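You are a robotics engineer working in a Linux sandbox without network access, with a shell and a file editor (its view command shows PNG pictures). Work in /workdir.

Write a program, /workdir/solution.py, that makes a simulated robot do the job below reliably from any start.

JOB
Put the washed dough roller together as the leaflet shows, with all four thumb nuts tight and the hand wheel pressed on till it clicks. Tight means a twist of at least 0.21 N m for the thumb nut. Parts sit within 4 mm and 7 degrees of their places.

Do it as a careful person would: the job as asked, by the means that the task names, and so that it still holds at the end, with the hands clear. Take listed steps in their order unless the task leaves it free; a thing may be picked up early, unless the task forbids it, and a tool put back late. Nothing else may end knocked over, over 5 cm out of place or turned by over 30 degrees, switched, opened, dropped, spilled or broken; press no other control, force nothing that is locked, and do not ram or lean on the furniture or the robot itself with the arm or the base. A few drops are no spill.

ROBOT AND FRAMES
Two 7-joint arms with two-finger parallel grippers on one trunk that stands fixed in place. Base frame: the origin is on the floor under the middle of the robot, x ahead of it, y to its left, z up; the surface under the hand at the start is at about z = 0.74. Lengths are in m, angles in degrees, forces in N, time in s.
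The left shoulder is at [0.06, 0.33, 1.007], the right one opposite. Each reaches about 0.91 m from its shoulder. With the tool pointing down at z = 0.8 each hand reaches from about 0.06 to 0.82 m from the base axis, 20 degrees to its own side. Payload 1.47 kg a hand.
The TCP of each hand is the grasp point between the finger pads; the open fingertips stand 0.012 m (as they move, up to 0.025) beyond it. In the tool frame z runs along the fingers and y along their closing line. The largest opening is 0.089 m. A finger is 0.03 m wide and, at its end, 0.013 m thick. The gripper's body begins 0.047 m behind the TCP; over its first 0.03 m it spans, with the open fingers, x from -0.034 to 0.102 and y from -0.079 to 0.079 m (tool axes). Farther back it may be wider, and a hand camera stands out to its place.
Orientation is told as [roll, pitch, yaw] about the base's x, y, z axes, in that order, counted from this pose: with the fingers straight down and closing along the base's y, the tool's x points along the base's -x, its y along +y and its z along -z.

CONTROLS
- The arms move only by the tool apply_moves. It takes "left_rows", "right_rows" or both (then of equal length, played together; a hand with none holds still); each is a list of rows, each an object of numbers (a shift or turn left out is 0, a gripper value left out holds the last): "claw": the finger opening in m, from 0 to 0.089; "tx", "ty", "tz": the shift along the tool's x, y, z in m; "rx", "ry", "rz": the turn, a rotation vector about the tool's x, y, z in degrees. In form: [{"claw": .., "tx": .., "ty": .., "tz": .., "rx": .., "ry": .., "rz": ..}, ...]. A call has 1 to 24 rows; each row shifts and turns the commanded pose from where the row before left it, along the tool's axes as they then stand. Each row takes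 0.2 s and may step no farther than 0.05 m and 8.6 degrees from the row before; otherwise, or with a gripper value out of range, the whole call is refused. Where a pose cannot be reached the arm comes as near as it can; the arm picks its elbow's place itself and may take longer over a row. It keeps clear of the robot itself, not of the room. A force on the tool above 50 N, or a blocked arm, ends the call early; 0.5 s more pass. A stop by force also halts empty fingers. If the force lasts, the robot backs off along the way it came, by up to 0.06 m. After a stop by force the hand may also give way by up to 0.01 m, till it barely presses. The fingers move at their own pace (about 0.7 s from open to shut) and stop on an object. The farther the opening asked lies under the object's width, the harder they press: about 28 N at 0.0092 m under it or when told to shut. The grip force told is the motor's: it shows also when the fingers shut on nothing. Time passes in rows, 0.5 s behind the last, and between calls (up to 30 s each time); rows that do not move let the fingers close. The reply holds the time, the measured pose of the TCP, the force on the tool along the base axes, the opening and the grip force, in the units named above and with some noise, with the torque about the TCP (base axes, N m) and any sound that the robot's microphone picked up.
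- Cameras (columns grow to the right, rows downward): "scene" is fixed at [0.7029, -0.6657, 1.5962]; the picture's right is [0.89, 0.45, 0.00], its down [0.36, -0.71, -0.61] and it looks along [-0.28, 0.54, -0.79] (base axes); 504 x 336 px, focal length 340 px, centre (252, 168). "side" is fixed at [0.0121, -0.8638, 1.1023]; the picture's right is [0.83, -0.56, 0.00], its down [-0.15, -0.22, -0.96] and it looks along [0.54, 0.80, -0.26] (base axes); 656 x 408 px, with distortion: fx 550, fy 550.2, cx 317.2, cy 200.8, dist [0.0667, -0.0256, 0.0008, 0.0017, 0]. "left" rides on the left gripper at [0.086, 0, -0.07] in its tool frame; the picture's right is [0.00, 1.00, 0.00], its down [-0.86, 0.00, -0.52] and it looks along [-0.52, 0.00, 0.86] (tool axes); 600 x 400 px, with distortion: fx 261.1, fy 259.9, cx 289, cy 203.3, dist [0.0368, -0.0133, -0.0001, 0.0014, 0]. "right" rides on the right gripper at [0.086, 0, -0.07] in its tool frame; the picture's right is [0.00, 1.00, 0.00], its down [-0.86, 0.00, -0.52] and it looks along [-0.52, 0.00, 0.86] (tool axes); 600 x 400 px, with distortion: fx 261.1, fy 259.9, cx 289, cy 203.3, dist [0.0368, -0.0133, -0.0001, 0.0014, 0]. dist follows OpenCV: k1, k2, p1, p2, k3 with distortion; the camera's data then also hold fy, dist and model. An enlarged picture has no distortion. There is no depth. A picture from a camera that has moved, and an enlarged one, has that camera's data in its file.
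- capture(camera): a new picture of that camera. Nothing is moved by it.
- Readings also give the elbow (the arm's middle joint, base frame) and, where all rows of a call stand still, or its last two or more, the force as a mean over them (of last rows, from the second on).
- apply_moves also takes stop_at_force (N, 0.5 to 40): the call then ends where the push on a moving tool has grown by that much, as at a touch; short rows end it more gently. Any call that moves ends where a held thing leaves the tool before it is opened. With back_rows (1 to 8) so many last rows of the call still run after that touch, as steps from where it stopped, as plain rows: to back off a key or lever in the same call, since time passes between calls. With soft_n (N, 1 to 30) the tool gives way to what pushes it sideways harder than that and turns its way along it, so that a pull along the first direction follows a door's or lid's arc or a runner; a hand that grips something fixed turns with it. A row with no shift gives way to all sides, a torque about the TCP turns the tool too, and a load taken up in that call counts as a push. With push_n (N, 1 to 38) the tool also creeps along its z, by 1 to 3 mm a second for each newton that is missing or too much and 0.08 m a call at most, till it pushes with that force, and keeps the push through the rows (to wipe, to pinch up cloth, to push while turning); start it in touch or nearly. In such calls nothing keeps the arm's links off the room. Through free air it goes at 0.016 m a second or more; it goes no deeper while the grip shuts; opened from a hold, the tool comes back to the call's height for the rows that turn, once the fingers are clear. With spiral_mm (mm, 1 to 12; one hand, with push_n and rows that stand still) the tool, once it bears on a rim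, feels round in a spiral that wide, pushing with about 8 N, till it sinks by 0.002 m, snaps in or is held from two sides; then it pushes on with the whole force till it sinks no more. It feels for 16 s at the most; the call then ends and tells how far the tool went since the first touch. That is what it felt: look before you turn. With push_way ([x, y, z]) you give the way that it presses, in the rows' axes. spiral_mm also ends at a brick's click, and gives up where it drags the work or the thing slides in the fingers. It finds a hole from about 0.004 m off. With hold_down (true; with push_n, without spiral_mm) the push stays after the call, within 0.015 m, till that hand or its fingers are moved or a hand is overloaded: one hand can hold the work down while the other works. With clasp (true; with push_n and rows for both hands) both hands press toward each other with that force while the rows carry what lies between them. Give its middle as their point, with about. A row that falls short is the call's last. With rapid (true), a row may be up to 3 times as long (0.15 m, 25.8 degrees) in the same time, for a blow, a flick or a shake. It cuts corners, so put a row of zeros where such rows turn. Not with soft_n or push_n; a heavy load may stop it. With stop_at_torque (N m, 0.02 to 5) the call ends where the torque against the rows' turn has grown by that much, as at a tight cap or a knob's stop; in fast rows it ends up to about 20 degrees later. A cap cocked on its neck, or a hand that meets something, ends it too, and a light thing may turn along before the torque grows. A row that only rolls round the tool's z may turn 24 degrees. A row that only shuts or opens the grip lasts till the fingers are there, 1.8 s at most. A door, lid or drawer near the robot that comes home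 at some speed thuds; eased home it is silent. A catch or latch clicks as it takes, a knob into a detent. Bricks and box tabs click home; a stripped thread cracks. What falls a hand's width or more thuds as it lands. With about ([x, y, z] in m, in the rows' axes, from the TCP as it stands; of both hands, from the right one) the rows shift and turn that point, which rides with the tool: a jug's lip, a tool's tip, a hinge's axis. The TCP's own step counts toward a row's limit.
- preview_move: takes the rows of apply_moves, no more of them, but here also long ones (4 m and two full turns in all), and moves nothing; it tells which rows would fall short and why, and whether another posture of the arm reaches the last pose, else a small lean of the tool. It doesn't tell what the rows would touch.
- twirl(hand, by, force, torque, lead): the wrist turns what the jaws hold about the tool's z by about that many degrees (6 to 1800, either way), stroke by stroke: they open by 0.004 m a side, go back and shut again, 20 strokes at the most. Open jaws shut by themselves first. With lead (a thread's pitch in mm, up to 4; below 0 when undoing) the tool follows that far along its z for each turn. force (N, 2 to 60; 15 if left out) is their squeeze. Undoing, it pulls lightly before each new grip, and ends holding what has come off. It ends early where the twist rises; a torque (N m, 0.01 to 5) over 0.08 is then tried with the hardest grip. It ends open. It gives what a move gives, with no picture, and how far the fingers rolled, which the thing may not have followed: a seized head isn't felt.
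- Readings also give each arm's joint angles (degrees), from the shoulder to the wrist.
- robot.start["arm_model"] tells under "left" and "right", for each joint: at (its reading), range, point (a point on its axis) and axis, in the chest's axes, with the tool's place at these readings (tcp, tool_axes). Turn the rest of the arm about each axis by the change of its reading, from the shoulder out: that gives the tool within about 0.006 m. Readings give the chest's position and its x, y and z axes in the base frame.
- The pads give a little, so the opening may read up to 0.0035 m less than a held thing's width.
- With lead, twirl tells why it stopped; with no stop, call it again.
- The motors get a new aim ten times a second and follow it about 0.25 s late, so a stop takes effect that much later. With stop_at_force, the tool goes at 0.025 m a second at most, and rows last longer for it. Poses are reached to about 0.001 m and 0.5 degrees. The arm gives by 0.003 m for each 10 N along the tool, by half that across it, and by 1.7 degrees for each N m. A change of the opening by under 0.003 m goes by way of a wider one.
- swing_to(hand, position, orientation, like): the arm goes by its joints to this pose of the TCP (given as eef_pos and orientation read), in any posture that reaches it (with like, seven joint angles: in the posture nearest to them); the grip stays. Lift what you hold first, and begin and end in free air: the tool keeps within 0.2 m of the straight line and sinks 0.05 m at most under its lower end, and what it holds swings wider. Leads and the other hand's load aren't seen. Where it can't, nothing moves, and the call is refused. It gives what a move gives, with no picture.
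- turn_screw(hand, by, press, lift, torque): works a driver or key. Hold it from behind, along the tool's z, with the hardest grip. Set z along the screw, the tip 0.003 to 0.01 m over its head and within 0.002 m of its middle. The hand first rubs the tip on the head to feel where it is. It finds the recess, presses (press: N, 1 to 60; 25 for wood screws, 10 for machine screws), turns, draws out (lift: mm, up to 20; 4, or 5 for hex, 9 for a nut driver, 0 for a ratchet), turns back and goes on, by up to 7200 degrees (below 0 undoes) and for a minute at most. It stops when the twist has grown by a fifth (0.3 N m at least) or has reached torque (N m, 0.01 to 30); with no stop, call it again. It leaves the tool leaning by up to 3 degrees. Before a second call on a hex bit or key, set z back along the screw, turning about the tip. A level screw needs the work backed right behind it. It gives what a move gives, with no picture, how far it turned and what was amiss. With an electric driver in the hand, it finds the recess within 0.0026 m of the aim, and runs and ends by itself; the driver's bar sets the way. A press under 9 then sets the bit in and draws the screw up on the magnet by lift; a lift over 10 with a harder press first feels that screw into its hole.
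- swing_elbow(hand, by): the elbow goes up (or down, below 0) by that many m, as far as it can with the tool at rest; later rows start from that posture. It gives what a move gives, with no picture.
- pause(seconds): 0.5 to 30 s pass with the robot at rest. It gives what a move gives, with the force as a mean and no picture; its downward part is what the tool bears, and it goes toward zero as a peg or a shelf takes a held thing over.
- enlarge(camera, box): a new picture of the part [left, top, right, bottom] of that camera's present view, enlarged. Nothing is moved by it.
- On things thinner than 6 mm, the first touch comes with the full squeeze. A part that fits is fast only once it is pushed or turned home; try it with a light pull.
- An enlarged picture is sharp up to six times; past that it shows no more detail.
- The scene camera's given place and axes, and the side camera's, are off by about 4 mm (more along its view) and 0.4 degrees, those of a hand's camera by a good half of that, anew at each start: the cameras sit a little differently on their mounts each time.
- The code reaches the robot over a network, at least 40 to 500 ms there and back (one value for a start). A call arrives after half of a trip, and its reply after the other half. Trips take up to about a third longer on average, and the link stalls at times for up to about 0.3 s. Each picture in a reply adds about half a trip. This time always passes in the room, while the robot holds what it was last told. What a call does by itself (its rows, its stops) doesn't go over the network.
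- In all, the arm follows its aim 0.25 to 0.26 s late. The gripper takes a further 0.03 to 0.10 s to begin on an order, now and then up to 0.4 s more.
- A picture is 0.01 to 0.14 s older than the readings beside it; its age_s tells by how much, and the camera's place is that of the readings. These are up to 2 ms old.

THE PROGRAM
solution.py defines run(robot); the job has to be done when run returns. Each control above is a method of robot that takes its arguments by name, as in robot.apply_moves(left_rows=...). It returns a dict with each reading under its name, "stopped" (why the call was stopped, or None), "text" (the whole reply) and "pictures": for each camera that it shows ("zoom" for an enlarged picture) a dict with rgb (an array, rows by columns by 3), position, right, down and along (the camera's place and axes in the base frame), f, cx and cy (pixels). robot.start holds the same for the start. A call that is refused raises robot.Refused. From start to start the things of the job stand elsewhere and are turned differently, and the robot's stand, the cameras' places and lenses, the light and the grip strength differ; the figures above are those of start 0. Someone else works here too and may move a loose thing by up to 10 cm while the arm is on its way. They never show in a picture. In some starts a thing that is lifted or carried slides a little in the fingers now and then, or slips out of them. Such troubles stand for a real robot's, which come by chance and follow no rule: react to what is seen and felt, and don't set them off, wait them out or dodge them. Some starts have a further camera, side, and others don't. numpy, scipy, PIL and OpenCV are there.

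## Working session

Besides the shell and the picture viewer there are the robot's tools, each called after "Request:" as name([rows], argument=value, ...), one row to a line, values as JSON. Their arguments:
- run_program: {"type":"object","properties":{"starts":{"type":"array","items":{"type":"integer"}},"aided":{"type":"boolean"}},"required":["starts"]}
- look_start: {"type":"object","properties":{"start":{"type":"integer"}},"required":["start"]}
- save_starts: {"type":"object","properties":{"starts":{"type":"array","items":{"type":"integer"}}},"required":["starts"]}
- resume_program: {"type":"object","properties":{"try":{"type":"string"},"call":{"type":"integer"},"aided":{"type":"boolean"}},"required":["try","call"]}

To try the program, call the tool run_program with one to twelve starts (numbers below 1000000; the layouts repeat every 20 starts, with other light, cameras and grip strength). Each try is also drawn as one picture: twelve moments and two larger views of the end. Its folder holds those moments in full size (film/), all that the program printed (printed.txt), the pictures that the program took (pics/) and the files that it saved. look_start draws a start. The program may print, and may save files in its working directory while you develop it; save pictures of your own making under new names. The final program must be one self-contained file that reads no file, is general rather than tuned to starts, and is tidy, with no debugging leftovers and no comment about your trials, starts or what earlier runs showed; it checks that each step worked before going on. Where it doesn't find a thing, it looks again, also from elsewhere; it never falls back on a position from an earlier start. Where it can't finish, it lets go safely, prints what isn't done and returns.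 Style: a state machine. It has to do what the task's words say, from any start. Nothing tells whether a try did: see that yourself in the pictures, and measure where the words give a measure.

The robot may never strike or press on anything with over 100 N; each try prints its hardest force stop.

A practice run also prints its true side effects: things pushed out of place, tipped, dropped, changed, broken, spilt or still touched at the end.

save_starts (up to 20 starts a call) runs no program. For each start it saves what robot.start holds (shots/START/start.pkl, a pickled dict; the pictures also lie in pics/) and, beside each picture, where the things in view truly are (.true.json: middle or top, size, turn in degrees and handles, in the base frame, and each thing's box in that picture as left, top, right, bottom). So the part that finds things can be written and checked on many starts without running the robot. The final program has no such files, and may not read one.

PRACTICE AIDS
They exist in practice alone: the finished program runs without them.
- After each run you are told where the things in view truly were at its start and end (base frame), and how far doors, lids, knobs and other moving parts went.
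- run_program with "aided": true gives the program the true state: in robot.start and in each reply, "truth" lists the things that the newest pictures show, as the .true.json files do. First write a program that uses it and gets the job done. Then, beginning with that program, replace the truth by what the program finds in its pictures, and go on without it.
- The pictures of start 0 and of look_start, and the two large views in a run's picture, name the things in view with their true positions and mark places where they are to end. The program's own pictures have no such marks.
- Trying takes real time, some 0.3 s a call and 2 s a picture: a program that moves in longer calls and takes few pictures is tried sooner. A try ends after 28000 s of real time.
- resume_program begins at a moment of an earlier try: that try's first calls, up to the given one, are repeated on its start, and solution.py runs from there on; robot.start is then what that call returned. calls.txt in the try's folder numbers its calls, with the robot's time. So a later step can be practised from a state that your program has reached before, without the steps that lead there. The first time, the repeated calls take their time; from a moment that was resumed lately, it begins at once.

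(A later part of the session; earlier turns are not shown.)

```bash
cd /workdir; cat src/20_arm.py src/30_camera.py src/32_fit.py
```

```text
# ------------------------------------------------------------------ arms

class Trouble(Exception):
    """A step did not work out; the state machine decides what follows."""


class Dropped(Trouble):
    """The held part has left the fingers."""


class Arm:
    """One arm: where it is, where it can go, and the calls that move it."""

    def __init__(self, robot, side):
        self.robot, self.side = robot, side
        self.sign = 1 if side == "left" else -1
        model = robot.start["arm_model"][side]
        chest, along = np.array(robot.start["chest position"]), np.array(model["tool_axes"][2])
        points, tcp = chest + model["point"], chest + model["tcp"]
        self.joints = list(zip(points, unit(np.array(model["axis"])), model["at"]))
        self.limits, self.first_tool = np.transpose(model["range"]), pose(tcp, np.transpose(model["tool_axes"]))
        self.shoulder = points[1]
        self.length = np.linalg.norm(points[3] - points[1]) + np.linalg.norm(points[4] - points[3])
        self.wrist_behind = (tcp - points[5]) @ along
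        self.wrist_aside = np.linalg.norm(tcp - points[5] - self.wrist_behind * along)
        self.shunned, self.heard = [], ""
        self.read(robot.start)
        self.camera = Camera(self)

    def read(self, reply):
        self.reply = reply
        self.heard += reply.get("heard") or ""
        self.now = tool_pose(reply[self.side + "_eef_pos"], reply[self.side + "_orientation"])
        self.width = reply[self.side + "_width"]
        self.force = np.array(reply.get(self.side + "_mean force", reply[self.side + "_wrist_force"]))
        self.angles = np.array(reply[self.side + "_joint angles"], float)
        self.roll = self.sign * self.angles[6]

    def tool_at(self, angles):
        """The tool's pose at these joint angles, and the twist that each joint gives it there."""
        at, hinges = np.eye(4), []
        for (point, axis, first), angle in zip(self.joints, angles):
            hinges.append((carry(at, point), at[:3, :3] @ axis))
            at = at @ pose(point) @ turn(axis, angle - first) @ pose(-point)
        at, (points, axes) = at @ self.first_tool, np.swapaxes(hinges, 0, 1)
        return at, np.c_[np.cross(axes, at[:3, 3] - points), axes].T

    def posture(self, tool, like=None):
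        """Joint angles for the pose, with the elbow at its highest or as in `like`; None if there are none."""
        angles = (-self.sign * self.bearing(tool), 0, 0, 100, 0, 80, self.sign * self.roll_for(tool)) if like is None else like
        for _ in range(25):
            at, rates = self.tool_at(angles)
            error, rates[:, 2] = twist_between(at, tool), 0
            if np.abs(error).max() < 0.001:
                return angles if (self.limits[0] < angles).all() and (angles < self.limits[1]).all() else None
            angles = angles + np.clip(np.degrees(np.linalg.lstsq(rates, error, rcond=1e-3)[0]), -20, 20)
        return None

    def bearing(self, tool):
        return np.degrees(np.arctan2(tool[1, 3] - self.shoulder[1], tool[0, 3] - self.shoulder[0]))

    def roll_for(self, tool):
        """About where the last joint stands at this pose, in degrees from its middle, counted like a yaw."""
        return wrapped(lean_and_yaw(tool)[1] - self.bearing(tool) - 180)

    def slack(self, tool):
        """How far this pose is from where the arm would be fully stretched or fully folded."""
        to_hand = tool[:3, 3] - self.wrist_behind * tool[:3, 2] - self.shoulder
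        along = to_hand @ tool[:3, 2]
        stretch = np.hypot(np.linalg.norm(to_hand - along * tool[:3, 2]) - self.wrist_aside, along)
        return min(self.length - stretch, stretch - 0.12, np.hypot(*to_hand[:2]) - 0.14)

    def strain(self, tool):
        """How little the arm likes this pose; infinite if it is out of reach or has failed before."""
        slack = self.slack(tool)
        roll = abs(self.roll_for(tool)) if slack > 0.012 else np.inf
        if roll > 145 or any((np.array(apart(tool, other)) < (0.012, 12)).all() for other in self.shunned):
            return np.inf
        return (roll / 145) ** 4 + max(0.0, 0.05 - slack) * 30

    def pulled_in(self, tool):
        """The pose, drawn level toward the shoulder as far as it takes to reach it."""
        way = (self.shoulder - tool[:3, 3]) * (1, 1, 0)
        for _ in range(60):
            if self.slack(tool) > 0.01 or way @ way < 0.1:
                break
            tool = moved(tool, 0.005 * unit(way))
        return tool

    def between(self, start, goal, step, degrees=8.0):
        """Poses from start to goal, turning the way round that the last joint allows."""
        (lean, yaw), (goal_lean, goal_yaw) = lean_and_yaw(start), lean_and_yaw(goal)
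        roll = self.roll_for(start)
        if apart(start, self.now)[1] < 5:
            roll = self.roll + wrapped(roll - self.roll)
        spin = wrapped(goal_yaw - yaw)
        if abs(spin) > 10:
            spin = self.roll_for(goal) - roll + self.bearing(goal) - self.bearing(start)
        way = goal[:3, 3] - start[:3, 3]
        angle = np.hypot(spin, np.degrees(np.linalg.norm(goal_lean - lean)))
        count = max(1, int(np.ceil(max(np.linalg.norm(way) / step, angle / degrees) - 1e-6)))
        return [upright_tool(start[:3, 3] + share * way, yaw + share * spin, lean + share * (goal_lean - lean))
                for share in np.arange(1, count + 1) / count]

    def line(self, start, goal):
        """Poses on the straightest way from start to goal that stays in reach."""
        return [self.pulled_in(at) for at in self.between(start, goal, 0.03)[:-1]] + [goal]

    def sweep(self, start, goal):
        """Poses on the way by the joints from start to goal; none if there is no such way close to the line."""
        first, last = self.posture(start, self.angles), self.posture(goal)
        if first is None or last is None:
            return []
        poses = [self.tool_at(angles)[0] for angles in np.linspace(first, last, 3 + int(np.abs(last - first).max() / 4))]
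        places = np.array(poses)[:, :3, 3]
        stray = np.linalg.norm(places - np.linspace(places[0], places[-1], len(places)), axis=1).max()
        return poses if stray < 0.17 and places[:, 2].min() > min(start[2, 3], goal[2, 3]) - 0.04 else []

    def rows_through(self, goals, step, degrees=8.0):
        poses = [self.now]
        for goal in goals:
            poses += self.between(poses[-1], goal, step, degrees)
        changes = [inverse(first) @ second for first, second in zip(poses, poses[1:])]
        return [dict(zip(("tx", "ty", "tz", "rx", "ry", "rz"),
                         np.r_[change[:3, 3], np.degrees(rotation_vector(change[:3, :3]))].tolist()))
                for change in changes]

    def can_reach(self, *goals):
        """Asks the robot whether the hand can come down to each of the goals in turn."""
        poses = []
        for goal in goals:
            over = self.pulled_in(moved(goal, (TABLE + 0.24 - goal[2, 3]) * Z))
            poses += [over, goal, over]
        rows = self.rows_through(poses[:-1], 0.4, 90)
        return "fall short" not in self.robot.preview_move(**{self.side + "_rows": rows})["text"]

    def play(self, rows, **options):
        """Sends rows; returns why they were stopped, or None."""
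        for first in range(0, len(rows), 24):
            self.read(self.robot.apply_moves(**{self.side + "_rows": rows[first:first + 24]}, **options))
            if self.reply["stopped"]:
                break
        return self.reply["stopped"]

    def move(self, *goals, step=0.04, claw=None, **options):
        """Goes through the goals in straight lines and comes to rest; returns why it was stopped, or None."""
        rows = self.rows_through(goals, step)
        if claw is not None:
            rows[0]["claw"] = float(claw)
        return self.play(rows + [{"tx": 0.0}] * 2, **options)

    def swing(self, goal):
        """Crosses free air by the joints, which leaves the elbow high and off the walls; else in a line."""
        if self.sweep(self.now, goal):
            with contextlib.suppress(self.robot.Refused):
                self.read(self.robot.swing_to(hand=self.side, position=goal[:3, 3].tolist(),
                                              orientation=orientation_of(goal), like=np.array(self.posture(goal)).tolist()))
                return self.reply["stopped"]
        return self.move(*self.line(self.now, goal))

    def settle(self, goal, within=0.0007, along=Z):
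        """Corrects the aim until the measured pose is the goal; along one way it need not be as exact."""
        for _ in range(4):
            error = self.now[:3, 3] - goal[:3, 3]
            distance = np.linalg.norm(error - 0.5 * (error @ along) * along)
            if distance < within and apart(self.now, goal)[1] < 0.6:
                break
            gain = 1.0 if distance > 0.0015 else 0.7
            if self.move(nudge(self.now, gain * twist_between(self.now, goal))):
                break

    def fingers(self, opening):
        self.play([{"claw": float(opening)}])


# ------------------------------------------------------------------ cameras

# For each colour: the angle of (log red / green, log blue / green), its tolerance,
# and the strengths at which the colour sets in and is full.
HUES = {RED: (1, 20, 0.16, 0.32), GREEN: (-147, 22, 0.2, 0.36), YELLOW: (-80, 11, 0.34, 0.50),
        BLUE: (126, 18, 0.2, 0.34), ORANGE: (-53, 12, 0.28, 0.40), WOOD: (-58, 18, 0.11, 0.19)}
SLOPE_UNIT = 1 / 8192


def ramp(values, low, high):
    return np.clip((values - low) / (high - low), 0, 1)


def chroma_of(shade):
    return shade[..., [0, 2]] - shade[..., 1:2]


class Camera:
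    """A hand camera, with its colour cast and the mount that calibration finds for it."""

    def __init__(self, arm):
        self.arm, self.mount, self.offsets = arm, CAMERA_MOUNT, []
        picture = arm.robot.start["pictures"][arm.side]
        shade = cv2.blur(np.log(picture["rgb"].astype(np.float32) + 10), (5, 5))[::4, ::4]
        chromas = chroma_of(shade[shade.min(2) > np.log(70)])
        self.cast = np.zeros(2, np.float32)
        for radius in (0.3, 0.25, 0.2, 0.15, 0.12, 0.1):
            near = np.linalg.norm(chromas - self.cast, axis=1) < radius
            self.cast = np.median(chromas[near], axis=0) if near.any() else self.cast
        self.first = View(self, picture)

    def take(self, around=None):
        """A new view; enlarged if there are points (base frame) that it should be filled with."""
        robot, side = self.arm.robot, self.arm.side
        if around is not None:
            pixels = self.first.pixels(carry(inverse(self.arm.now @ self.mount), around))
            limit = self.first.size
            half = np.clip(np.ptp(pixels, axis=0) / limit, 0.25, 1).max() * limit / 2
            middle = np.clip((pixels.min(0) + pixels.max(0)) / 2, half, limit - half)
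            if half[0] < 0.4 * limit[0]:
                frame = [int(value) for value in np.r_[middle - half, middle + half]]
                return View(self, robot.enlarge(camera=side, box=frame)["pictures"]["zoom"])
        return View(self, robot.capture(camera=side)["pictures"][side])


class View:
    """One picture without distortion, and where it was taken from."""

    def __init__(self, camera, picture):
        self.camera = camera
        self.focal = np.array([picture["f"], picture.get("fy") or picture["f"]])
        self.centre = np.array([picture["cx"], picture["cy"]]) + (-0.25, -0.5)
        self.rgb = picture["rgb"]
        self.size = np.array(self.rgb.shape[1::-1])
        self.matrix = np.vstack([np.c_[np.diag(self.focal), self.centre], Z])
        if picture.get("dist") is not None:
            sources, _ = cv2.initUndistortRectifyMap(self.matrix, np.array(picture["dist"], float), None, self.matrix,
                                                     self.size.tolist(), cv2.CV_32FC2)
            self.rgb = cv2.remap(self.rgb, sources, None, cv2.INTER_CUBIC, borderMode=cv2.BORDER_REPLICATE)
        left, _, right = np.linalg.svd(np.array([picture["right"], picture["down"], picture["along"]]).T)
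        given = pose(picture["position"], left @ right) @ inverse(CAMERA_MOUNT)
        camera.offsets.append(twist_between(given, camera.arm.now))
        self.tool = nudge(given, np.median(camera.offsets, axis=0))
        self.hand = hand_at(camera.arm.width), self.tool
        self.likenesses = {}

    @property
    def eye(self):
        return self.tool @ self.camera.mount

    def pixels(self, seen):
        return seen[..., :2] / np.maximum(seen[..., 2:], 0.005) * self.focal + self.centre

    def project(self, points):
        return self.pixels(carry(inverse(self.eye), points))

    def rays(self, pixels):
        ahead = (np.reshape(pixels, (-1, 2)) - self.centre) / self.focal
        return unit(np.c_[ahead, np.ones(len(ahead))] @ self.eye[:3, :3].T)

    def inside(self, pixels, border=0):
        return ((pixels >= border) & (pixels <= self.size - 1 - border)).all(-1)

    def covered(self, solids, at, margin):
        """The pixels that the posed solids take up."""
        mask, into = np.zeros(self.size[::-1], np.uint8), inverse(self.eye) @ at
        for solid in solids:
            seen = carry(into, solid.corners)
            if seen[:, 2].max() > 0.02:
                cv2.fillConvexPoly(mask, cv2.convexHull(self.pixels(seen).astype(np.int32)), 1)
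        return cv2.dilate(mask, np.ones((2 * margin + 1,) * 2, np.uint8)) > 0

    def free(self):
        """Where the picture is not taken up by the hand."""
        return ~self.covered(self.hand[0].solids[:5], self.tool, 3)

    def shade(self):
        return cv2.GaussianBlur(np.log(self.rgb.astype(np.float32) + 20), (0, 0), 0.6)

    def slopes(self):
        shade = self.shade()
        return [cv2.Scharr(shade, -1, dx, 1 - dx, scale=1 / 32 / SLOPE_UNIT).astype(np.int16) for dx in (1, 0)]

    def likeness(self, colour):
        """How much each pixel looks like the colour, from 0 to 255."""
        if colour not in self.likenesses:
            smooth = cv2.GaussianBlur(self.rgb.astype(np.float32), (0, 0), 0.7)
            red, green, blue = cv2.split(np.log(smooth + 10))
            strength, angle = cv2.cartToPolar(red - green - self.camera.cast[0], blue - green - self.camera.cast[1],
                                              angleInDegrees=True)
            light = functools.reduce(np.maximum, cv2.split(smooth))
            light /= np.percentile(light[::4, ::4][self.free[::4, ::4]], 75)
            if colour in HUES:
                hue, tolerance, faint, full = HUES[colour]
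                result = ramp(np.abs(wrapped(angle - hue)), 1.5 * tolerance, 0.7 * tolerance) * ramp(strength, faint, full)
                result *= ramp(light, 0.4, 0.6) if colour == WOOD else 1
            elif colour == BLACK:
                result = ramp(light, 0.85, 0.40) * ramp(strength, 0.36, 0.22)
            else:
                result = ramp(light, 0.25, 0.45) * ramp(strength, 0.20, 0.11)
            self.likenesses[colour] = (255 * result).astype(np.uint8)
        return self.likenesses[colour]


def looking_at(point, yaw, distance, tilt=0.0, ahead=15.0, aside=0.0):
    """The tool pose whose camera has the point so many degrees ahead of and aside from its axis.

    At tilt 0 the tool is upright; a positive tilt makes the camera look more level.
    """
    eye = upright_tool(0 * Z, yaw) @ turn(Y, -tilt) @ CAMERA_MOUNT
    way = (eye @ turn(X, ahead) @ turn(Y, aside))[:3, 2]
    return pose(point - distance * way, eye[:3, :3]) @ inverse(CAMERA_MOUNT)


# ------------------------------------------------------------------ fitting shapes to the edges in pictures

def sample(image, pixels):
    return cv2.remap(image, pixels, None, cv2.INTER_LINEAR, borderMode=cv2.BORDER_REPLICATE).astype(np.float32)


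def in_sight(eye, points, blockers):
    """Which of the points no blocker, a (shape, pose), hides from the eye."""
    result = np.ones(len(points), bool)
    lengths = np.linalg.norm(points - eye, axis=1)
    ways = (points - eye) / lengths[:, None]
    for shape, at in blockers:
        middle = carry(at, shape.middle) - eye
        along = np.clip(ways @ middle, 0, lengths)
        near = result & (middle @ middle - 2 * along * (ways @ middle) + along ** 2 < shape.half @ shape.half)
        if near.any():
            into = inverse(at)
            result[near] = shape.entry(carry(into, eye), carry(into, points[near])) > 1 - 0.0012 / lengths[near]
    return result


class Marks:
    """Points on the edges of a posed shape that a view shows, and the picture's edges found across each."""

    def __init__(self, view, shape, at, blockers, reach, most):
        eye = view.eye
        points, tangents, colours = shape.outline(carry(inverse(at), eye[:3, 3]))
        points, tangents = carry(at, points), tangents @ at[:3, :3].T
        seen = carry(inverse(eye), points)
        chosen = np.flatnonzero((seen[:, 2] > 0.02) & view.inside(view.pixels(seen), 6))
        chosen = chosen[::1 + len(chosen) // most]
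        chosen = chosen[in_sight(eye[:3, 3], points[chosen], [view.hand, (shape, at), *blockers])]
        self.view, self.count = view, len(chosen)
        if self.count < 8:
            return
        points, seen = points[chosen], seen[chosen]
        self.pixels = view.pixels(seen)
        step = view.project(points + 1e-4 * tangents[chosen]) - self.pixels
        self.scale = view.focal[0] / np.median(seen[:, 2])
        self.weights = np.minimum(np.linalg.norm(step, axis=1) * 1.5e4 / self.scale, 1)
        self.normals = unit(step) @ [[0, 1], [-1, 0]]
        pull = np.c_[self.normals, -(self.normals * seen[:, :2]).sum(1) / seen[:, 2]] * view.focal[0] / seen[:, 2:]
        self.mount_rates = -np.c_[pull, np.cross(seen, pull)]
        pull = pull @ eye[:3, :3].T
        self.rates = np.c_[pull, np.cross(points - at[:3, 3], pull)]
        self.noise = np.hypot(0.35, 0.00025 * self.scale)
        self.half = int(np.clip(reach * self.scale, 3, 90)) + 2
        self.read_across(colours[chosen])

    def read_across(self, colours):
        view, steps = self.view, np.arange(-self.half, self.half + 1)
        places = (self.pixels[:, None] + steps[:, None] * self.normals[:, None]).astype(np.float32)
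        by_x, by_y = (sample(slope, places) for slope in view.slopes)
        x, y = self.normals.T[:, :, None, None].astype(np.float32) * SLOPE_UNIT
        across, along = (np.sqrt(np.einsum("ijk,ijk->ij", slope, slope))
                         for slope in (by_x * x + by_y * y, by_y * x - by_x * y))
        strength = np.maximum(across - 0.8 * along - 0.008, 0)
        evidence = strength / (strength + 0.035)
        for colour in set(colours) - {HOLE, PLAIN}:
            rows = colours == colour
            tinted = ndimage.maximum_filter1d(sample(view.likeness(colour), places[rows]), 5) / 255
            evidence[rows] *= 0.3 + 0.7 * tinted
        before, here, after = across[:, :-2], across[:, 1:-1], across[:, 2:]
        self.peaks = evidence[:, 1:-1] * ((here >= before) & (here > after))
        bend = np.minimum(before - 2 * here + after, -1e-6)
        self.places = steps[1:-1] + np.clip(0.5 * (before - after) / bend, -1, 1)

    def match(self, expected, blur):
        """For each mark, the likeliest edge near where it is expected: its place, and how much it counts."""
        width = np.hypot(self.noise * 1.6, blur * self.scale)
        likely = self.peaks * np.exp(-0.5 * ((self.places - expected[:, None]) / width) ** 2)
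        best = np.arange(self.count), likely.argmax(1)
        return self.places[best], likely[best] * self.weights

    def scores(self, twists, blur):
        """How well the edges would be met after each of the twists."""
        width = np.hypot(0.8, blur * self.scale)
        offsets = np.arange(-int(2.5 * width), int(2.5 * width) + 1)
        rows = slice(None, None, 1 + self.count // 90)
        table = np.exp(ndimage.grey_dilation(np.log(self.peaks[rows] + 1e-4), structure=-0.5 * (offsets[None] / width) ** 2))
        table = (table - 0.7 * table.mean(1, keepdims=True)) * self.weights[rows, None]
        columns = (twists @ self.rates[rows].T + self.half - 0.5).astype(int).clip(0, table.shape[1] - 1)
        return table.take(columns + table.shape[1] * np.arange(len(table))).mean(1) * self.count


def marks_in(views, shape, at, blockers, reach, most=260):
    found = [Marks(view, shape, at, blockers, reach, most) for view in views]
    return [marks for marks in found if marks.count >= 8]


def freedom(shifts, degrees, axes=np.eye(3), lever=(0, 0, 0)):
    """How far a pose may be off along and about each of the axes, as a map from unit noise to twists.

    The lever leads from the point that it turns about to its origin.
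    """
    result = np.kron(np.eye(2), axes) * np.r_[np.ones(3) * shifts, np.radians(np.ones(3) * degrees)]
    result[:3] += np.cross(result[3:].T, lever).T
    return result


@dataclass
class Fit:
    """A pose, the share of the shape's edges that the pictures show there, and how many were looked for."""
    at: np.ndarray
    support: float = 0.0
    count: int = 0


def search(shape, start, views, blockers, loose, most=260, draws=1200):
    """A rough fit: the pose, within the freedom, that meets the most edges."""
    at_middle = loose[:3] + np.cross(loose[3:].T, start[:3, :3] @ shape.middle).T
    reach = np.linalg.norm(at_middle, 2) + np.linalg.norm(loose[3:], 2) * np.linalg.norm(shape.half) * 0.6
    marks = marks_in(views, shape, start, blockers, 1.6 * reach, most)
    if not marks:
        return Fit(start)
    chance, best = np.random.default_rng(0), np.zeros((1, 6))
    for share, count in ((1.0, draws), (0.35, draws // 20), (0.15, draws // 20)):
        twists = np.repeat(best, count, axis=0)
        twists = np.vstack([best, twists + share * chance.uniform(-1.3, 1.3, twists.shape) @ loose.T])
        scores = sum(each.scores(twists, 0.17 * reach * share ** 0.5) for each in marks)
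        best = twists[np.argsort(-scores)[:8]]
    count = sum(each.count for each in marks)
    return Fit(nudge(start, best[0]), scores.max() / count, count)


def fit(shape, start, views, blockers, loose, wide=True):
    """Fits a shape to the views, from a start that is off by about the freedom `loose` at most."""
    at = search(shape, start, views, blockers, loose).at if wide else start
    for blurs in ((0.0012, 0.001, 0.0008, 0.0006), (0.0005, 0.0003, 0.0)):
        marks = marks_in(views, shape, at, blockers, 0.003)
        if not marks:
            return Fit(start)
        gone, change = np.linalg.pinv(loose) @ twist_between(start, at), np.zeros(6)
        for blur in blurs:
            normal, pulls = np.eye(6), -gone
            for each in marks:
                rates = each.rates @ loose
                places, weights = each.match(rates @ change, blur)
                weighted = rates.T * weights / (2 * each.noise ** 2)
                normal, pulls = normal + weighted @ rates, pulls + weighted @ places
            change = np.linalg.solve(normal, pulls)
        at = nudge(at, loose @ change)
    met = sum(each.match(each.rates @ loose @ change, 0)[1].sum() for each in marks)
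    return Fit(at, met / sum(each.weights.sum() for each in marks), sum(each.count for each in marks))


def best_of(fits):
    return max(fits, key=lambda found: found.support)


def steady_or_shifted(shape, start, views, blockers, narrow, wide):
    """The fit within the narrow freedom, unless the views clearly show the shape elsewhere within the wide one."""
    steady, shifted = fit(shape, start, views, blockers, narrow, wide=False), fit(shape, start, views, blockers, wide)
    return shifted if shifted.support > 1.2 * steady.support + 0.03 else steady


def calibrate(things, freedoms, views, rounds):
    """Adjusts the camera mounts together with the poses of the things.

    Each round has a reach, within which every view first finds the things by itself, and a blur for their edges.
    """
    cameras = list(dict.fromkeys(view.camera for view in views))
    mount_loose = freedom(0.003, 0.3)
    size = 6 * (len(cameras) + len(things))
    for reach, blur in rounds:
        normal, pulls = np.eye(size), np.zeros(size)
        for k, camera in enumerate(cameras):
            gone = twist_between(np.eye(4), inverse(CAMERA_MOUNT) @ camera.mount)
            pulls[6 * k:6 * k + 6] = -np.linalg.solve(mount_loose, gone)
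        for (k, thing), view in itertools.product(enumerate(things), views):
            shape, blockers = thing.kind.shape, [other.body for other in things if other is not thing]
            index = np.add.outer([6 * cameras.index(view.camera), 6 * (len(cameras) + k)], range(6)).ravel()
            seen = fit(shape, thing.at, [view], blockers, freedom(reach, 1)) if reach else Fit(thing.at, 1)
            for marks in marks_in([view], shape, seen.at, blockers, 0.001 + 2.5 * blur):
                rates = np.c_[marks.mount_rates @ mount_loose, marks.rates @ freedoms[k]]
                places, weights = marks.match(np.zeros(marks.count), blur)
                weighted = rates.T * weights * min(seen.support / 0.55, 1) ** 8 / (2 * marks.noise ** 2)
                normal[np.ix_(index, index)] += weighted @ rates
                pulls[index] += weighted @ (places + marks.rates @ twist_between(thing.at, seen.at))
        changes = np.linalg.solve(normal, pulls).reshape(-1, 6)
        for camera, change in zip(cameras, changes):
            camera.mount = camera.mount @ nudge(np.eye(4), mount_loose @ change)
        for thing, loose, change in zip(things, freedoms, changes[len(cameras):]):
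            thing.at = nudge(thing.at, loose @ change)
```

```bash
cd /workdir; cat src/34_find.py src/36_relief.py src/40_scene.py
```

```text
# ------------------------------------------------------------------ finding things in a set of views

class Chart:
    """A grid over a stretch of the table, onto which the views are laid at a chosen height."""

    def __init__(self, views, low, high, cell, known=()):
        self.views, self.low, self.cell = views, np.array(low), cell
        self.size = tuple(((np.array(high) - low) / cell).astype(int).tolist())
        self.masks = [255 * view.free.astype(np.uint8) for view in views]
        self.hide(known)

    def hide(self, bodies):
        """Leaves out the pixels that these (shape, pose) take up."""
        for (view, mask), (shape, at) in itertools.product(zip(self.views, self.masks), bodies):
            mask[view.covered(shape.solids, at, 1)] = 0

    def places(self, cells):
        return self.low + np.asarray(cells) * self.cell

    def blend(self, height, image_of, then=np.float32):
        """The mean over the views of image_of(view), laid onto the grid; and the weight behind it."""
        total, weight = 0, 1e-3
        x, y = np.meshgrid(*(np.float32(self.low[k] + np.arange(self.size[k]) * self.cell) for k in (0, 1)))
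        plane = np.array([[self.cell, 0, self.low[0]], [0, self.cell, self.low[1]], [0, 0, height]])
        flags = cv2.INTER_LINEAR | cv2.WARP_INVERSE_MAP
        for view, mask in zip(self.views, self.masks):
            eye = view.eye
            warp = view.matrix @ eye[:3, :3].T @ (plane - np.outer(eye[:3, 3], Z))
            over_x, over_y, over_z = eye[:3, 3].tolist()
            slant = cv2.magnitude(x - over_x, y - over_y) / max(over_z - float(height), 0.01)
            share = cv2.warpPerspective(mask, warp, self.size, flags=flags) * ramp(slant, 1.5, 0.4) / 255
            laid = cv2.warpPerspective(image_of(view), warp, self.size, flags=flags, borderMode=cv2.BORDER_REPLICATE)
            total, weight = total + np.atleast_3d(then(laid)) * share[..., None], weight + share
        return (total / np.maximum(weight, 0.25)[..., None]).squeeze(), weight

    def colour(self, colour, height):
        return self.blend(height, lambda view: view.likeness(colour))[0] / 255

    def edges(self, height):
        """The edges at that height, as the cosine and sine of twice their direction, times their strength."""
        def directions(shade):
            by_x, by_y = (cv2.Scharr(shade, -1, dx, 1 - dx, scale=1 / 32) for dx in (1, 0))
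            xx, xy, yy = (cv2.transform(product, np.ones((1, 3))) for product in (by_x ** 2, by_x * by_y, by_y ** 2))
            return np.dstack([yy - xx, -2 * xy]) / (xx + yy + 0.06 ** 2)[..., None]
        return cv2.GaussianBlur(self.blend(height, View.shade, directions)[0], (0, 0), 0.8)

    def peaks(self, scores, spacing, count, least):
        tops = np.argwhere((scores == ndimage.maximum_filter(scores, int(2 * spacing / self.cell) + 1)) & (scores > least))
        return tops[np.argsort(-scores[tuple(tops.T)])[:count]]

    def patches(self, mask, close, least_width):
        """The outlines of the mask's patches, with small gaps closed and narrow pieces left out."""
        for operation, size in ((cv2.MORPH_CLOSE, close), (cv2.MORPH_OPEN, least_width)):
            disc = cv2.getStructuringElement(cv2.MORPH_ELLIPSE, (int(size / self.cell) | 1,) * 2)
            mask = cv2.morphologyEx(mask.astype(np.uint8), operation, disc)
        outlines = cv2.findContours(mask, cv2.RETR_EXTERNAL, cv2.CHAIN_APPROX_SIMPLE)[0]
        return [outline for outline in outlines if cv2.contourArea(outline) * self.cell ** 2 > least_width ** 2 / 2]


def filtered(image, kernel):
    return cv2.filter2D(image, -1, kernel.astype(np.float32), borderType=cv2.BORDER_CONSTANT)


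def standing(shape, turned, ground):
    """The pose, over the origin, in which the shape rests on the ground."""
    return moved(turned, (ground - carry(turned, shape.corners)[:, 2].min()) * Z)


def outline_guesses(chart, shape, resting, yaws, count):
    """Poses where the shape's outline from above meets edges and has the right colour inside."""
    colour = shape.solids[0].colour
    points, tangents, _ = shape.outline(carry(inverse(resting), carry(resting, shape.middle) + Z))
    points, tangents = carry(resting, points), tangents @ resting[:3, :3].T
    level = np.abs(tangents[:, 2]) < 0.7
    heights = points[level, 2]
    height = heights[np.argmax((np.abs(heights - heights[:, None]) < 0.003).sum(1))]
    chosen = level & (np.abs(points[:, 2] - height) < 0.008)
    points, angles = points[chosen], 2 * np.arctan2(tangents[chosen, 1], tangents[chosen, 0])
    faces = [carry(resting, solid.corners) for solid in shape.solids if solid.colour == colour]
    faces = [face for face in faces if face[:, 2].max() > height - 0.008]
    edges, tint = chart.edges(height), chart.colour(colour, height)
    half = int(np.linalg.norm(points[:, :2], axis=1).max() / chart.cell) + 2
    top, best = np.zeros_like(tint), np.zeros_like(tint)
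    for yaw in yaws:
        kernels, spin = np.zeros((3, 2 * half + 1, 2 * half + 1), np.float32), turn(Z, yaw)
        column, row = (carry(spin, points)[:, :2] / chart.cell + half).round().astype(int).T
        for kernel, wave in zip(kernels, (np.cos, np.sin)):
            np.add.at(kernel, (row, column), wave(angles + 2 * np.radians(yaw)) / len(points))
        for face in faces:
            corners = (carry(spin, face)[:, :2] / chart.cell + half).round().astype(np.int32)
            cv2.fillConvexPoly(kernels[2], cv2.convexHull(corners), 1)
        met = filtered(edges[..., 0], kernels[0]) + filtered(edges[..., 1], kernels[1])
        scores = met * filtered(tint, kernels[2] / kernels[2].sum())
        best[scores > top], top = yaw, np.maximum(scores, top)
    return [shift(*chart.places((column, row))) @ turn(Z, best[row, column]) @ resting
            for row, column in chart.peaks(top, 0.02, count, 0.07)]


def leaning_guesses(chart, kind, relief, highest, count):
    """Poses in any of the part's leanings, up to so high, where its edges and its colour show above the relief."""
    shape, rise, bins = kind.shape, 0.006, 12
    reach = np.linalg.norm(shape.half)
    pad, levels = int(reach / chart.cell) + 2, int(highest / rise) + 1
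    (columns, rows), angles = chart.size, np.arange(bins) * 2 * np.pi / bins
    floor = relief.under(chart.places(np.dstack(np.mgrid[:rows, :columns][::-1])), 0.004)
    volume = np.zeros((bins + 1, levels + int(2 * reach / rise) + 2, rows + 2 * pad, columns + 2 * pad), np.uint8)
    for level in range(volume.shape[1]):
        height = TABLE + level * rise
        met = cv2.dilate(np.float32(chart.edges(height) @ (np.cos(angles), np.sin(angles))), np.ones((2, 2)))
        layer = np.dstack([ramp(met, 0, 0.5), chart.colour(shape.solids[0].colour, height)])
        volume[:, level, pad:-pad, pad:-pad] = 100 * layer.transpose(2, 0, 1) * (floor < height - 0.003)
    inner = np.vstack([(solid.middle + solid.corners[::1 + len(solid.corners) // 5]) / 2
                       for solid in shape.solids if solid.colour == shape.solids[0].colour])

    def mean(points, channels):
        total = np.zeros((levels, rows, columns), np.uint16)
        for (x, y, z), channel in zip(((points - TABLE * Z) / (chart.cell, chart.cell, rise)).round().astype(int), channels):
            total += volume[channel, z:z + levels, pad + y:pad + y + rows, pad + x:pad + x + columns]
        return total * np.float32(0.01 / len(points))

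    top, best, starts = np.zeros((rows, columns)), np.zeros((rows, columns, 2), int), []
    for turned in kind.leanings:
        at = standing(shape, turned @ pose(-shape.middle), TABLE)
        points, tangents, _ = shape.outline(carry(inverse(at), (0, 0, TABLE + 1)))
        points, tangents = carry(at, points), tangents @ at[:3, :3].T
        chosen = np.flatnonzero((np.abs(tangents[:, 2]) < 0.75) & (points[:, 2] > TABLE + 0.004))
        chosen = chosen[::1 + len(chosen) // 45]
        directions = (np.arctan2(tangents[chosen, 1], tangents[chosen, 0]) * bins / np.pi).round().astype(int) % bins
        scores = mean(points[chosen], directions) * mean(carry(at, inner), [bins] * len(inner)) * len(points[chosen]) ** 0.1
        better = scores.max(0) > top
        top[better], best[better, 0], best[better, 1] = scores[:, better].max(0), len(starts), scores[:, better].argmax(0)
        starts.append(at)
    return [shift(*chart.places((column, row)), best[row, column, 1] * rise) @ starts[best[row, column, 0]]
            for row, column in chart.peaks(top, 0.006, count, 0.1)]


def patch_guesses(chart, colour, radius, heights, count):
    """The middles of patches of the colour that are about that large and stand alone, each with its score."""
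    half = int(2 * radius / chart.cell)
    distance = np.hypot(*np.mgrid[-half:half + 1, -half:half + 1]) * chart.cell / radius
    inner, outer = (part / part.sum() for part in (distance < 0.8, (distance > 1.4) & (distance < 1.9)))
    scores = []
    for height in heights:
        tint = chart.colour(colour, height)
        around = filtered(tint, outer)
        scores.append(filtered(tint, inner) - around - np.sqrt(np.abs(filtered(tint ** 2, outer) - around ** 2)))
    best, top = np.argmax(scores, 0), np.max(scores, 0)
    return [(np.r_[chart.places((column, row)), heights[best[row, column]]], top[row, column])
            for row, column in chart.peaks(top, 1.2 * radius, count, 0.12)]


def triangulated(views):
    """The places of the features that are seen in two of the views."""
    sift = cv2.SIFT_create(contrastThreshold=0.03)
    features = []
    for view in views:
        keys, looks = sift.detectAndCompute(cv2.cvtColor(view.rgb, cv2.COLOR_RGB2GRAY), view.free.astype(np.uint8))
        if len(keys) > 1:
            features.append((view.eye[:3, 3], view.rays([key.pt for key in keys]), looks))
    points = [np.zeros((0, 3))]
    for (eye, rays, looks), (other_eye, other_rays, other_looks) in itertools.combinations(features, 2):
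        pairs = np.array([(best.queryIdx, best.trainIdx) for best, second in cv2.BFMatcher().knnMatch(looks, other_looks, 2)
                          if best.distance < 0.75 * second.distance], int).reshape(-1, 2)
        first, second = rays[pairs[:, 0]], other_rays[pairs[:, 1]]
        normal = np.cross(first, second)
        sine = np.linalg.norm(normal, axis=1) + 1e-9
        depth = (np.cross(other_eye - eye, second) * normal).sum(1) / sine ** 2
        meet = (sine > 0.15) & (np.abs(normal @ (other_eye - eye)) < 0.002 * sine) & (depth > 0.1)
        points.append((eye + first * depth[:, None])[meet])
    return np.vstack(points)


def find_leaflet(views):
    """A wedge that holds the leaning leaflet, in a list; the list is empty if no such sheet shows."""
    points = triangulated(views)
    points = points[(points[:, 2] > TABLE + 0.015) & (points[:, 2] < TABLE + 0.4)]
    if len(points) < 60:
        return []
    first, second, third = points[np.random.default_rng(0).integers(len(points), size=(3, 500))]
    normals = unit(np.cross(second - first, third - first))
    on = np.abs(points @ normals.T - (normals * first).sum(1)) < 0.004
    on &= (np.abs(normals[:, 2]) < 0.9) & (np.linalg.norm(normals, axis=1) > 0.5)
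    points = points[on[:, on.sum(0).argmax()]]
    if len(points) < 60:
        return []
    middle = points.mean(0)
    normal = np.linalg.svd(points - middle, full_matrices=False)[2][2]
    across = unit(np.cross(Z, normal))
    up = np.cross(normal, across)
    sides = np.percentile((points - middle) @ across, (2, 98)) + span(0.04)
    face = [middle + side * across + (height - middle[2]) * up / up[2]
            for side in sides for height in (TABLE, np.percentile(points[:, 2], 99) + 0.06)]
    return [Solid(face + [(x + 0.02, y, TABLE) for x, y, _ in face])]


# ------------------------------------------------------------------ room to move in

class Relief:
    """The height of everything on the table, on a grid of 1 mm."""
    LOW, SIZE, CELL, UNIT = np.array([0.0, -0.85]), np.array([1100, 1750]), 0.001, 0.0001

    def __init__(self, bodies, ground=None):
        self.heights = np.zeros(self.SIZE[::-1], np.int16) if ground is None else ground.heights.copy()
        self.grown = {0: self.heights}
        for shape, at in bodies:
            for solid in shape.solids:
                self.add(solid, at)

    def add(self, solid, at):
        cells = np.clip((carry(at, solid.corners)[:, :2] - self.LOW) / self.CELL + 0.5, 0, self.SIZE - 1).astype(int)
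        (left, near), (right, far) = cells.min(0), cells.max(0) + 1
        x = self.LOW[0] + np.arange(left, right) * self.CELL
        y = self.LOW[1] + np.arange(near, far)[:, None] * self.CELL
        top, bottom = np.inf, -np.inf
        for normal, offset in zip(solid.planes[:, :3] @ at[:3, :3].T, solid.planes[:, 3]):
            rise = normal[2] if abs(normal[2]) > 1e-6 else 1e-6
            height = (normal @ at[:3, 3] - offset - normal[0] * x - normal[1] * y) / rise
            top, bottom = (np.minimum(top, height), bottom) if rise > 0 else (top, np.maximum(bottom, height))
        window = self.heights[near:far, left:right]
        window[:] = np.maximum(window, np.where(top >= bottom, (top - TABLE) / self.UNIT + 0.5, 0))

    def under(self, points, margin=0.0):
        """For each point, the height of the highest thing within the margin, sideways, of it."""
        cells = round(margin / self.CELL)
        if cells not in self.grown:
            form = cv2.MORPH_ELLIPSE if 1 < cells < 10 else cv2.MORPH_RECT
            self.grown[cells] = cv2.dilate(self.heights, cv2.getStructuringElement(form, (2 * cells + 1,) * 2))
        column, row = (((points[..., k] - self.LOW[k]) / self.CELL + 0.5).astype(int) for k in (0, 1))
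        return TABLE + self.grown[cells].take(row * self.SIZE[0] + column, mode="clip") * self.UNIT

    def lift(self, points, margin=0.0):
        """How far the points must rise to be over all that lies within the margin of them."""
        return (self.under(points, margin) - points[:, 2]).max()

    def rested(self, shape, at):
        return moved(at, self.lift(carry(at, shape.points)) * Z)

    def way_out(self, shape, at):
        """The shortest level shift that brings a part out from under all that hangs over it."""
        points = carry(at, shape.points)
        shifts = [distance * turned[:3, 0] for distance in np.arange(0, 0.1, 0.008) for turned in turns(Z, 30)]
        return next((by for by in shifts if self.lift(points + by) < 0.012), 0 * Z)

    def tightness(self, tool, width, opening):
        """How little room the hand has at this pose as it closes on a part; infinite if it has none."""
        fingers, rest = (carry(tool, points) for points in hand_skin(hand_at(width), hand_at(opening)))
        if self.lift(fingers, 0.001) > -0.0012 or self.lift(rest, 0.002) > -0.002:
            return np.inf
        return (sum(cost for margin, cost in ((0.005, 0.3), (0.003, 0.8), (0.002, 1.2)) if self.lift(fingers, margin) > -0.0012)
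                + sum(cost for margin, cost in ((0.009, 0.8), (0.005, 1.2), (0.003, 2.0)) if self.lift(rest, margin) > -margin))

    def route(self, arm, goal, opening, load=()):
        """Two poses, over the hand and over the goal, between which the hand and its load clear everything."""
        points = np.vstack([*hand_skin(hand_at(arm.width), hand_at(opening)), np.reshape(load, (-1, 3))])[::2]
        height = min(arm.now[2, 3], goal[2, 3])
        while True:
            ends = [arm.pulled_in(moved(at, (height - at[2, 3]) * Z)) if height > at[2, 3] + 0.002 else at
                    for at in (arm.now, goal)]
            lack = max(self.lift(carry(at, points), 0.02) for at in [ends[0], *arm.line(*ends), *arm.sweep(*ends)]) + 0.02
            if lack < 0 or height >= TABLE + 0.38:
                return ends
            height = min(height + min(lack, 0.06) + 0.006, TABLE + 0.38)


# ------------------------------------------------------------------ what is where

CLUTTER_HEIGHT, CLUTTER_OVERHANG = 0.05, 0.014


@dataclass(eq=False)
class Thing:
    """A part on the table; until it is `exact`, only its place is known, and that roughly."""
    kind: Kind
    at: np.ndarray
    exact: bool = True

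    @property
    def body(self):
        return self.kind.shape if self.exact else self.kind.bulk, self.at

    @property
    def middle(self):
        return carry(self.at, self.kind.core)

    def surroundings(self, margin):
        return carry(self.at, box(*zip(self.kind.shape.middle - self.kind.shape.half - margin,
                                       self.kind.shape.middle + self.kind.shape.half + margin)).corners)


class Scene:
    """The base, the parts fitted to it, the loose parts, and everything else that is on the table."""
    BASE_FREEDOM = freedom((0.004, 0.004, 0.00005), (0, 0, 2.5))

    def __init__(self):
        self.base, self.fitted, self.loose = None, [], []
        self.leaflet, self.pegs, self.cradles = [], [], []
        self.blanks = []  # places where a close look showed no part
        self.bumps = []  # tool poses that the fingers could not get down to
        self.front, self.ground, self.reliefs = 0.2, Relief([]), {}

    def bodies(self, without=None):
        machine = [self.base.body] if self.base else []
        machine += [(step.kind.shape, self.base.at @ step.seat) for step in self.fitted]
        return machine + [thing.body for thing in self.loose if thing is not without]

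    def relief(self, without=None):
        bodies = self.bodies(without)
        key = self.ground, *(at.tobytes() for _, at in bodies)
        if key not in self.reliefs:
            self.reliefs = {key: Relief(bodies, self.ground)}
        return self.reliefs[key]

    def neighbours(self, part):
        """The loose things that may be in the way of the fingers at this part, the nearest first."""
        def gap(thing):
            points = carry(inverse(thing.at) @ part.at, part.kind.shape.points)
            return min(solid.gap(points).min() for solid in thing.body[0].solids)
        return sorted((thing for thing in self.loose if thing is not part and gap(thing) < 0.03), key=gap)

    def read(self, views, wanted):
        """Finds the base, the wanted parts (a count for each kind) and the lie of the ground in the views."""
        self.find_base(views)
        self.loose = []
        self.leaflet = find_leaflet(views) or self.leaflet
        self.front = self.find_front(views)
        hidden = [(Shape([solid]), UPRIGHT) for solid in self.leaflet]
        chart = self.chart(views, 0.003, self.bodies() + hidden, self.front - 0.04)
        for kind in wanted:
            if not kind.patch:
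                self.find_large(chart, kind, wanted[kind])
        if not self.fitted:
            lying = [freedom(0.002, (0 if thing.kind.rolls else 1, 1, 2), thing.at[:3, :3])
                     for thing in self.loose]
            calibrate([self.base, *self.loose], [self.BASE_FREEDOM, *lying], views, [(0, 0.001), (0, 0.0005), (0, 0.0003), (0, 0)])
            self.pegs = self.pegs or [(FRAME_PEGS, thing.at) for thing in self.loose if thing.kind is FRAME]
        chart = self.chart(views, 0.002, self.bodies() + hidden, self.front + 0.002)
        self.map_ground(chart)
        for kind in sorted(wanted, key=lambda kind: -kind.patch):
            if kind.patch:
                self.find_small(chart, kind, wanted[kind])
        self.cradles = self.cradles or [thing.body for thing in self.loose
                                        if thing.kind in (STEEL_ROLLER, WOODEN_ROLLER, BAR, WHEEL)]

    def chart(self, views, cell, known, near):
        middle = self.base.at[1, 3]
        return Chart(views, (near, middle - 0.68), (0.90, middle + 0.66), cell, known)

    def find_base(self, views):
        shape, found = BASE.shape, Fit(None)
        upper = [(step.kind.shape, step.seat) for step in self.fitted]
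        if self.base:
            found = fit(shape, self.base.at, views, [(part, self.base.at @ seat) for part, seat in upper],
                        self.BASE_FREEDOM)
        if found.support < 0.4:
            chart = Chart(views, (0.15, -0.45), (0.85, 0.55), 0.004)
            for guess in outline_guesses(chart, shape, standing(shape, UPRIGHT, TABLE), range(0, 180, 6), 3):
                found = best_of([found, fit(shape, guess, views, [(part, guess @ seat) for part, seat in upper],
                                            self.BASE_FREEDOM)])
        if found.at is None:
            raise Trouble("the base is not to be seen")
        base = Thing(BASE, found.at)
        if not self.fitted:
            calibrate([base], [self.BASE_FREEDOM], views, [(0.008, 0), (0.006, 0), (0.003, 0), (0, 0.001), (0, 0.0005)])
            found = fit(shape, base.at, views, [], self.BASE_FREEDOM, wide=False)
        if found.support < 0.25:
            raise Trouble("the base is not to be seen")
        if self.base and self.base.at[:3, 0] @ base.at[:3, 0] < 0:
            base.at = base.at @ turn(Z, 180)
        self.base = base

    def find_front(self, views):
        """The table's front edge: where the dark floor gives way to the light top."""
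        middle = self.base.at[1, 3]
        chart = Chart(views, (0.12, middle - 0.35), (self.base.at[0, 3], middle + 0.35), 0.003)
        shade, weight = chart.blend(TABLE, View.shade)
        seen = weight > 0.25
        rises = (np.diff(shade.mean(2), axis=1) * (seen[:, 1:] & seen[:, :-1])).mean(0)
        return chart.places((ndimage.gaussian_filter1d(rises, 1).argmax() + 0.5, 0))[0]

    def find_large(self, chart, kind, count):
        for rest, rise in itertools.product(kind.rests, (0.002 if kind is BAR else -0.003, 0.012)):
            resting = standing(kind.shape, rest, BOARD_TOP + rise)
            yaws = range(0, 360 if kind is STEEL_ROLLER or rest is not UPRIGHT else 180, 6)
            fits = []
            for guess in outline_guesses(chart, kind.shape, resting, yaws, count + 3):
                axes, lever = (guess @ inverse(rest))[:3, :3], -guess[:3, :3] @ kind.shape.middle
                loose = freedom((0.005, 0.005, 0.008), (0 if kind.rolls else 3, 3, 3), axes, lever)
                fits.append(fit(kind.shape, guess, chart.views, self.bodies(), loose))
            for found in sorted(fits, key=lambda found: -found.support):
                thing = Thing(kind, found.at)
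                taken = any(np.linalg.norm(thing.middle - other.middle) < 0.03 for other in self.loose)
                if count and found.support > 0.34 and found.count > 100 and not taken:
                    self.loose.append(thing)
                    chart.hide([thing.body])
                    count -= 1
            if not count:
                return

    def find_small(self, chart, kind, count):
        height = kind.shape.half[2]
        guesses = patch_guesses(chart, kind.shape.solids[0].colour, kind.patch,
                                [ground + 1.2 * height for ground in (TABLE, BOARD_TOP)], count + 4)

        def promise(guess):
            return guess[1] - 0.3 * sum(np.linalg.norm((guess[0] - blank)[:2]) < 0.015 for blank in self.blanks)

        guesses = [guess for guess in guesses if self.ground.lift(guess[0][None]) < 0.01]
        for place, _ in sorted(guesses, key=promise, reverse=True)[:count]:
            at = self.ground.rested(kind.shape, pose(place - kind.core))
            self.loose.append(Thing(kind, at, exact=False))
            chart.hide([self.loose[-1].body])

    def map_ground(self, chart):
        """Maps the boards and the clutter; the room to the left of the boards is unknown and kept out of."""
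        wood, weight = chart.blend(BOARD_TOP, lambda view: view.likeness(WOOD))
        boards = [cv2.boxPoints(cv2.minAreaRect(outline)) for outline in chart.patches(wood > 128, 0.07, 0.09)]
        odd = (weight > 0.25) & (wood / 255 + chart.colour(PLAIN, TABLE) + chart.colour(BLACK, TABLE) < 0.4)
        odd = cv2.fillPoly(odd.astype(np.uint8), [board.astype(np.int32) for board in boards], 0) if boards else odd
        feet = [chart.places(cv2.approxPolyDP(cv2.convexHull(outline), 1.5, True)[:, 0])
                for outline in chart.patches(odd, 0.02, 0.05)]
        clutter = [prism(foot, TABLE + CLUTTER_HEIGHT, CLUTTER_OVERHANG) for foot in feet]
        boards = [prism(chart.places(board), BOARD_TOP) for board in boards]
        left = max([self.base.at[1, 3] + 0.40] + [board.corners[:, 1].max() for board in boards]) + 0.16
        beyond = box((0, 1.1), (left, left + 0.3), (TABLE, TABLE + 0.6))
        self.ground = Relief([(Shape([*boards, *clutter, *self.leaflet, beyond]), UPRIGHT), *self.pegs])
        chart.hide([(Shape([prism(foot, TABLE + CLUTTER_HEIGHT)]), UPRIGHT) for foot in feet])

    def orient(self, thing, views):
        """Finds out from close views how a small part lies."""
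        shape, core, blockers, found = thing.kind.shape, thing.kind.core, self.bodies(thing), Fit(thing.at)
        ground = self.relief(thing)
        for batch, degrees in zip(thing.kind.orientations, ((8, 8, 13), 15)):
            rough = []
            for turned in batch:
                start = moved(turned, thing.middle - carry(turned, core))
                start = moved(start, np.clip(ground.lift(carry(start, shape.points)), -0.006, 0.006) * Z)
                loose = freedom(0.0045, degrees, lever=-turned[:3, :3] @ core)
                rough.append(search(shape, start, views, [], loose, most=110, draws=600))
            for start in sorted(rough, key=lambda each: -each.support)[:6]:
                loose = freedom(0.0015, 6, lever=-start.at[:3, :3] @ core)
                found = best_of([found, fit(shape, start.at, views, blockers, loose)])
            if found.support > 0.56:
                break
        return found

    def clearings(self, arms, radius):
        """The flattest open places: one for each arm and one for both."""
        relief, stride = Relief(self.cradles, self.relief()), 5
        heights = relief.heights[::stride, ::stride] * relief.UNIT + TABLE
        places = relief.LOW + np.dstack(np.mgrid[:heights.shape[0], :heights.shape[1]][::-1]) * stride * relief.CELL
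        room = sum(ndimage.distance_transform_edt((np.abs(heights - level) < 0.001) & (places[..., 0] > self.front))
                   for level in (TABLE, BOARD_TOP)) * stride * relief.CELL
        awkward = [np.maximum(np.abs(np.linalg.norm(places - arm.shoulder[:2], axis=2) - 0.45) - 0.12, 0) for arm in arms]
        airy = ndimage.distance_transform_edt(heights < TABLE + 0.06) * stride * relief.CELL
        far = np.linalg.norm(places - self.base.at[:2, 3], axis=2)
        scores = np.minimum(room, radius + 0.015) + 0.3 * np.minimum(room, radius + 0.05) + 0.12 * np.minimum(airy, 0.2) - 0.03 * far
        return [places.reshape(-1, 2)[np.argmax(scores - 0.4 * cost)] for cost in (sum(awkward), *awkward)]
```

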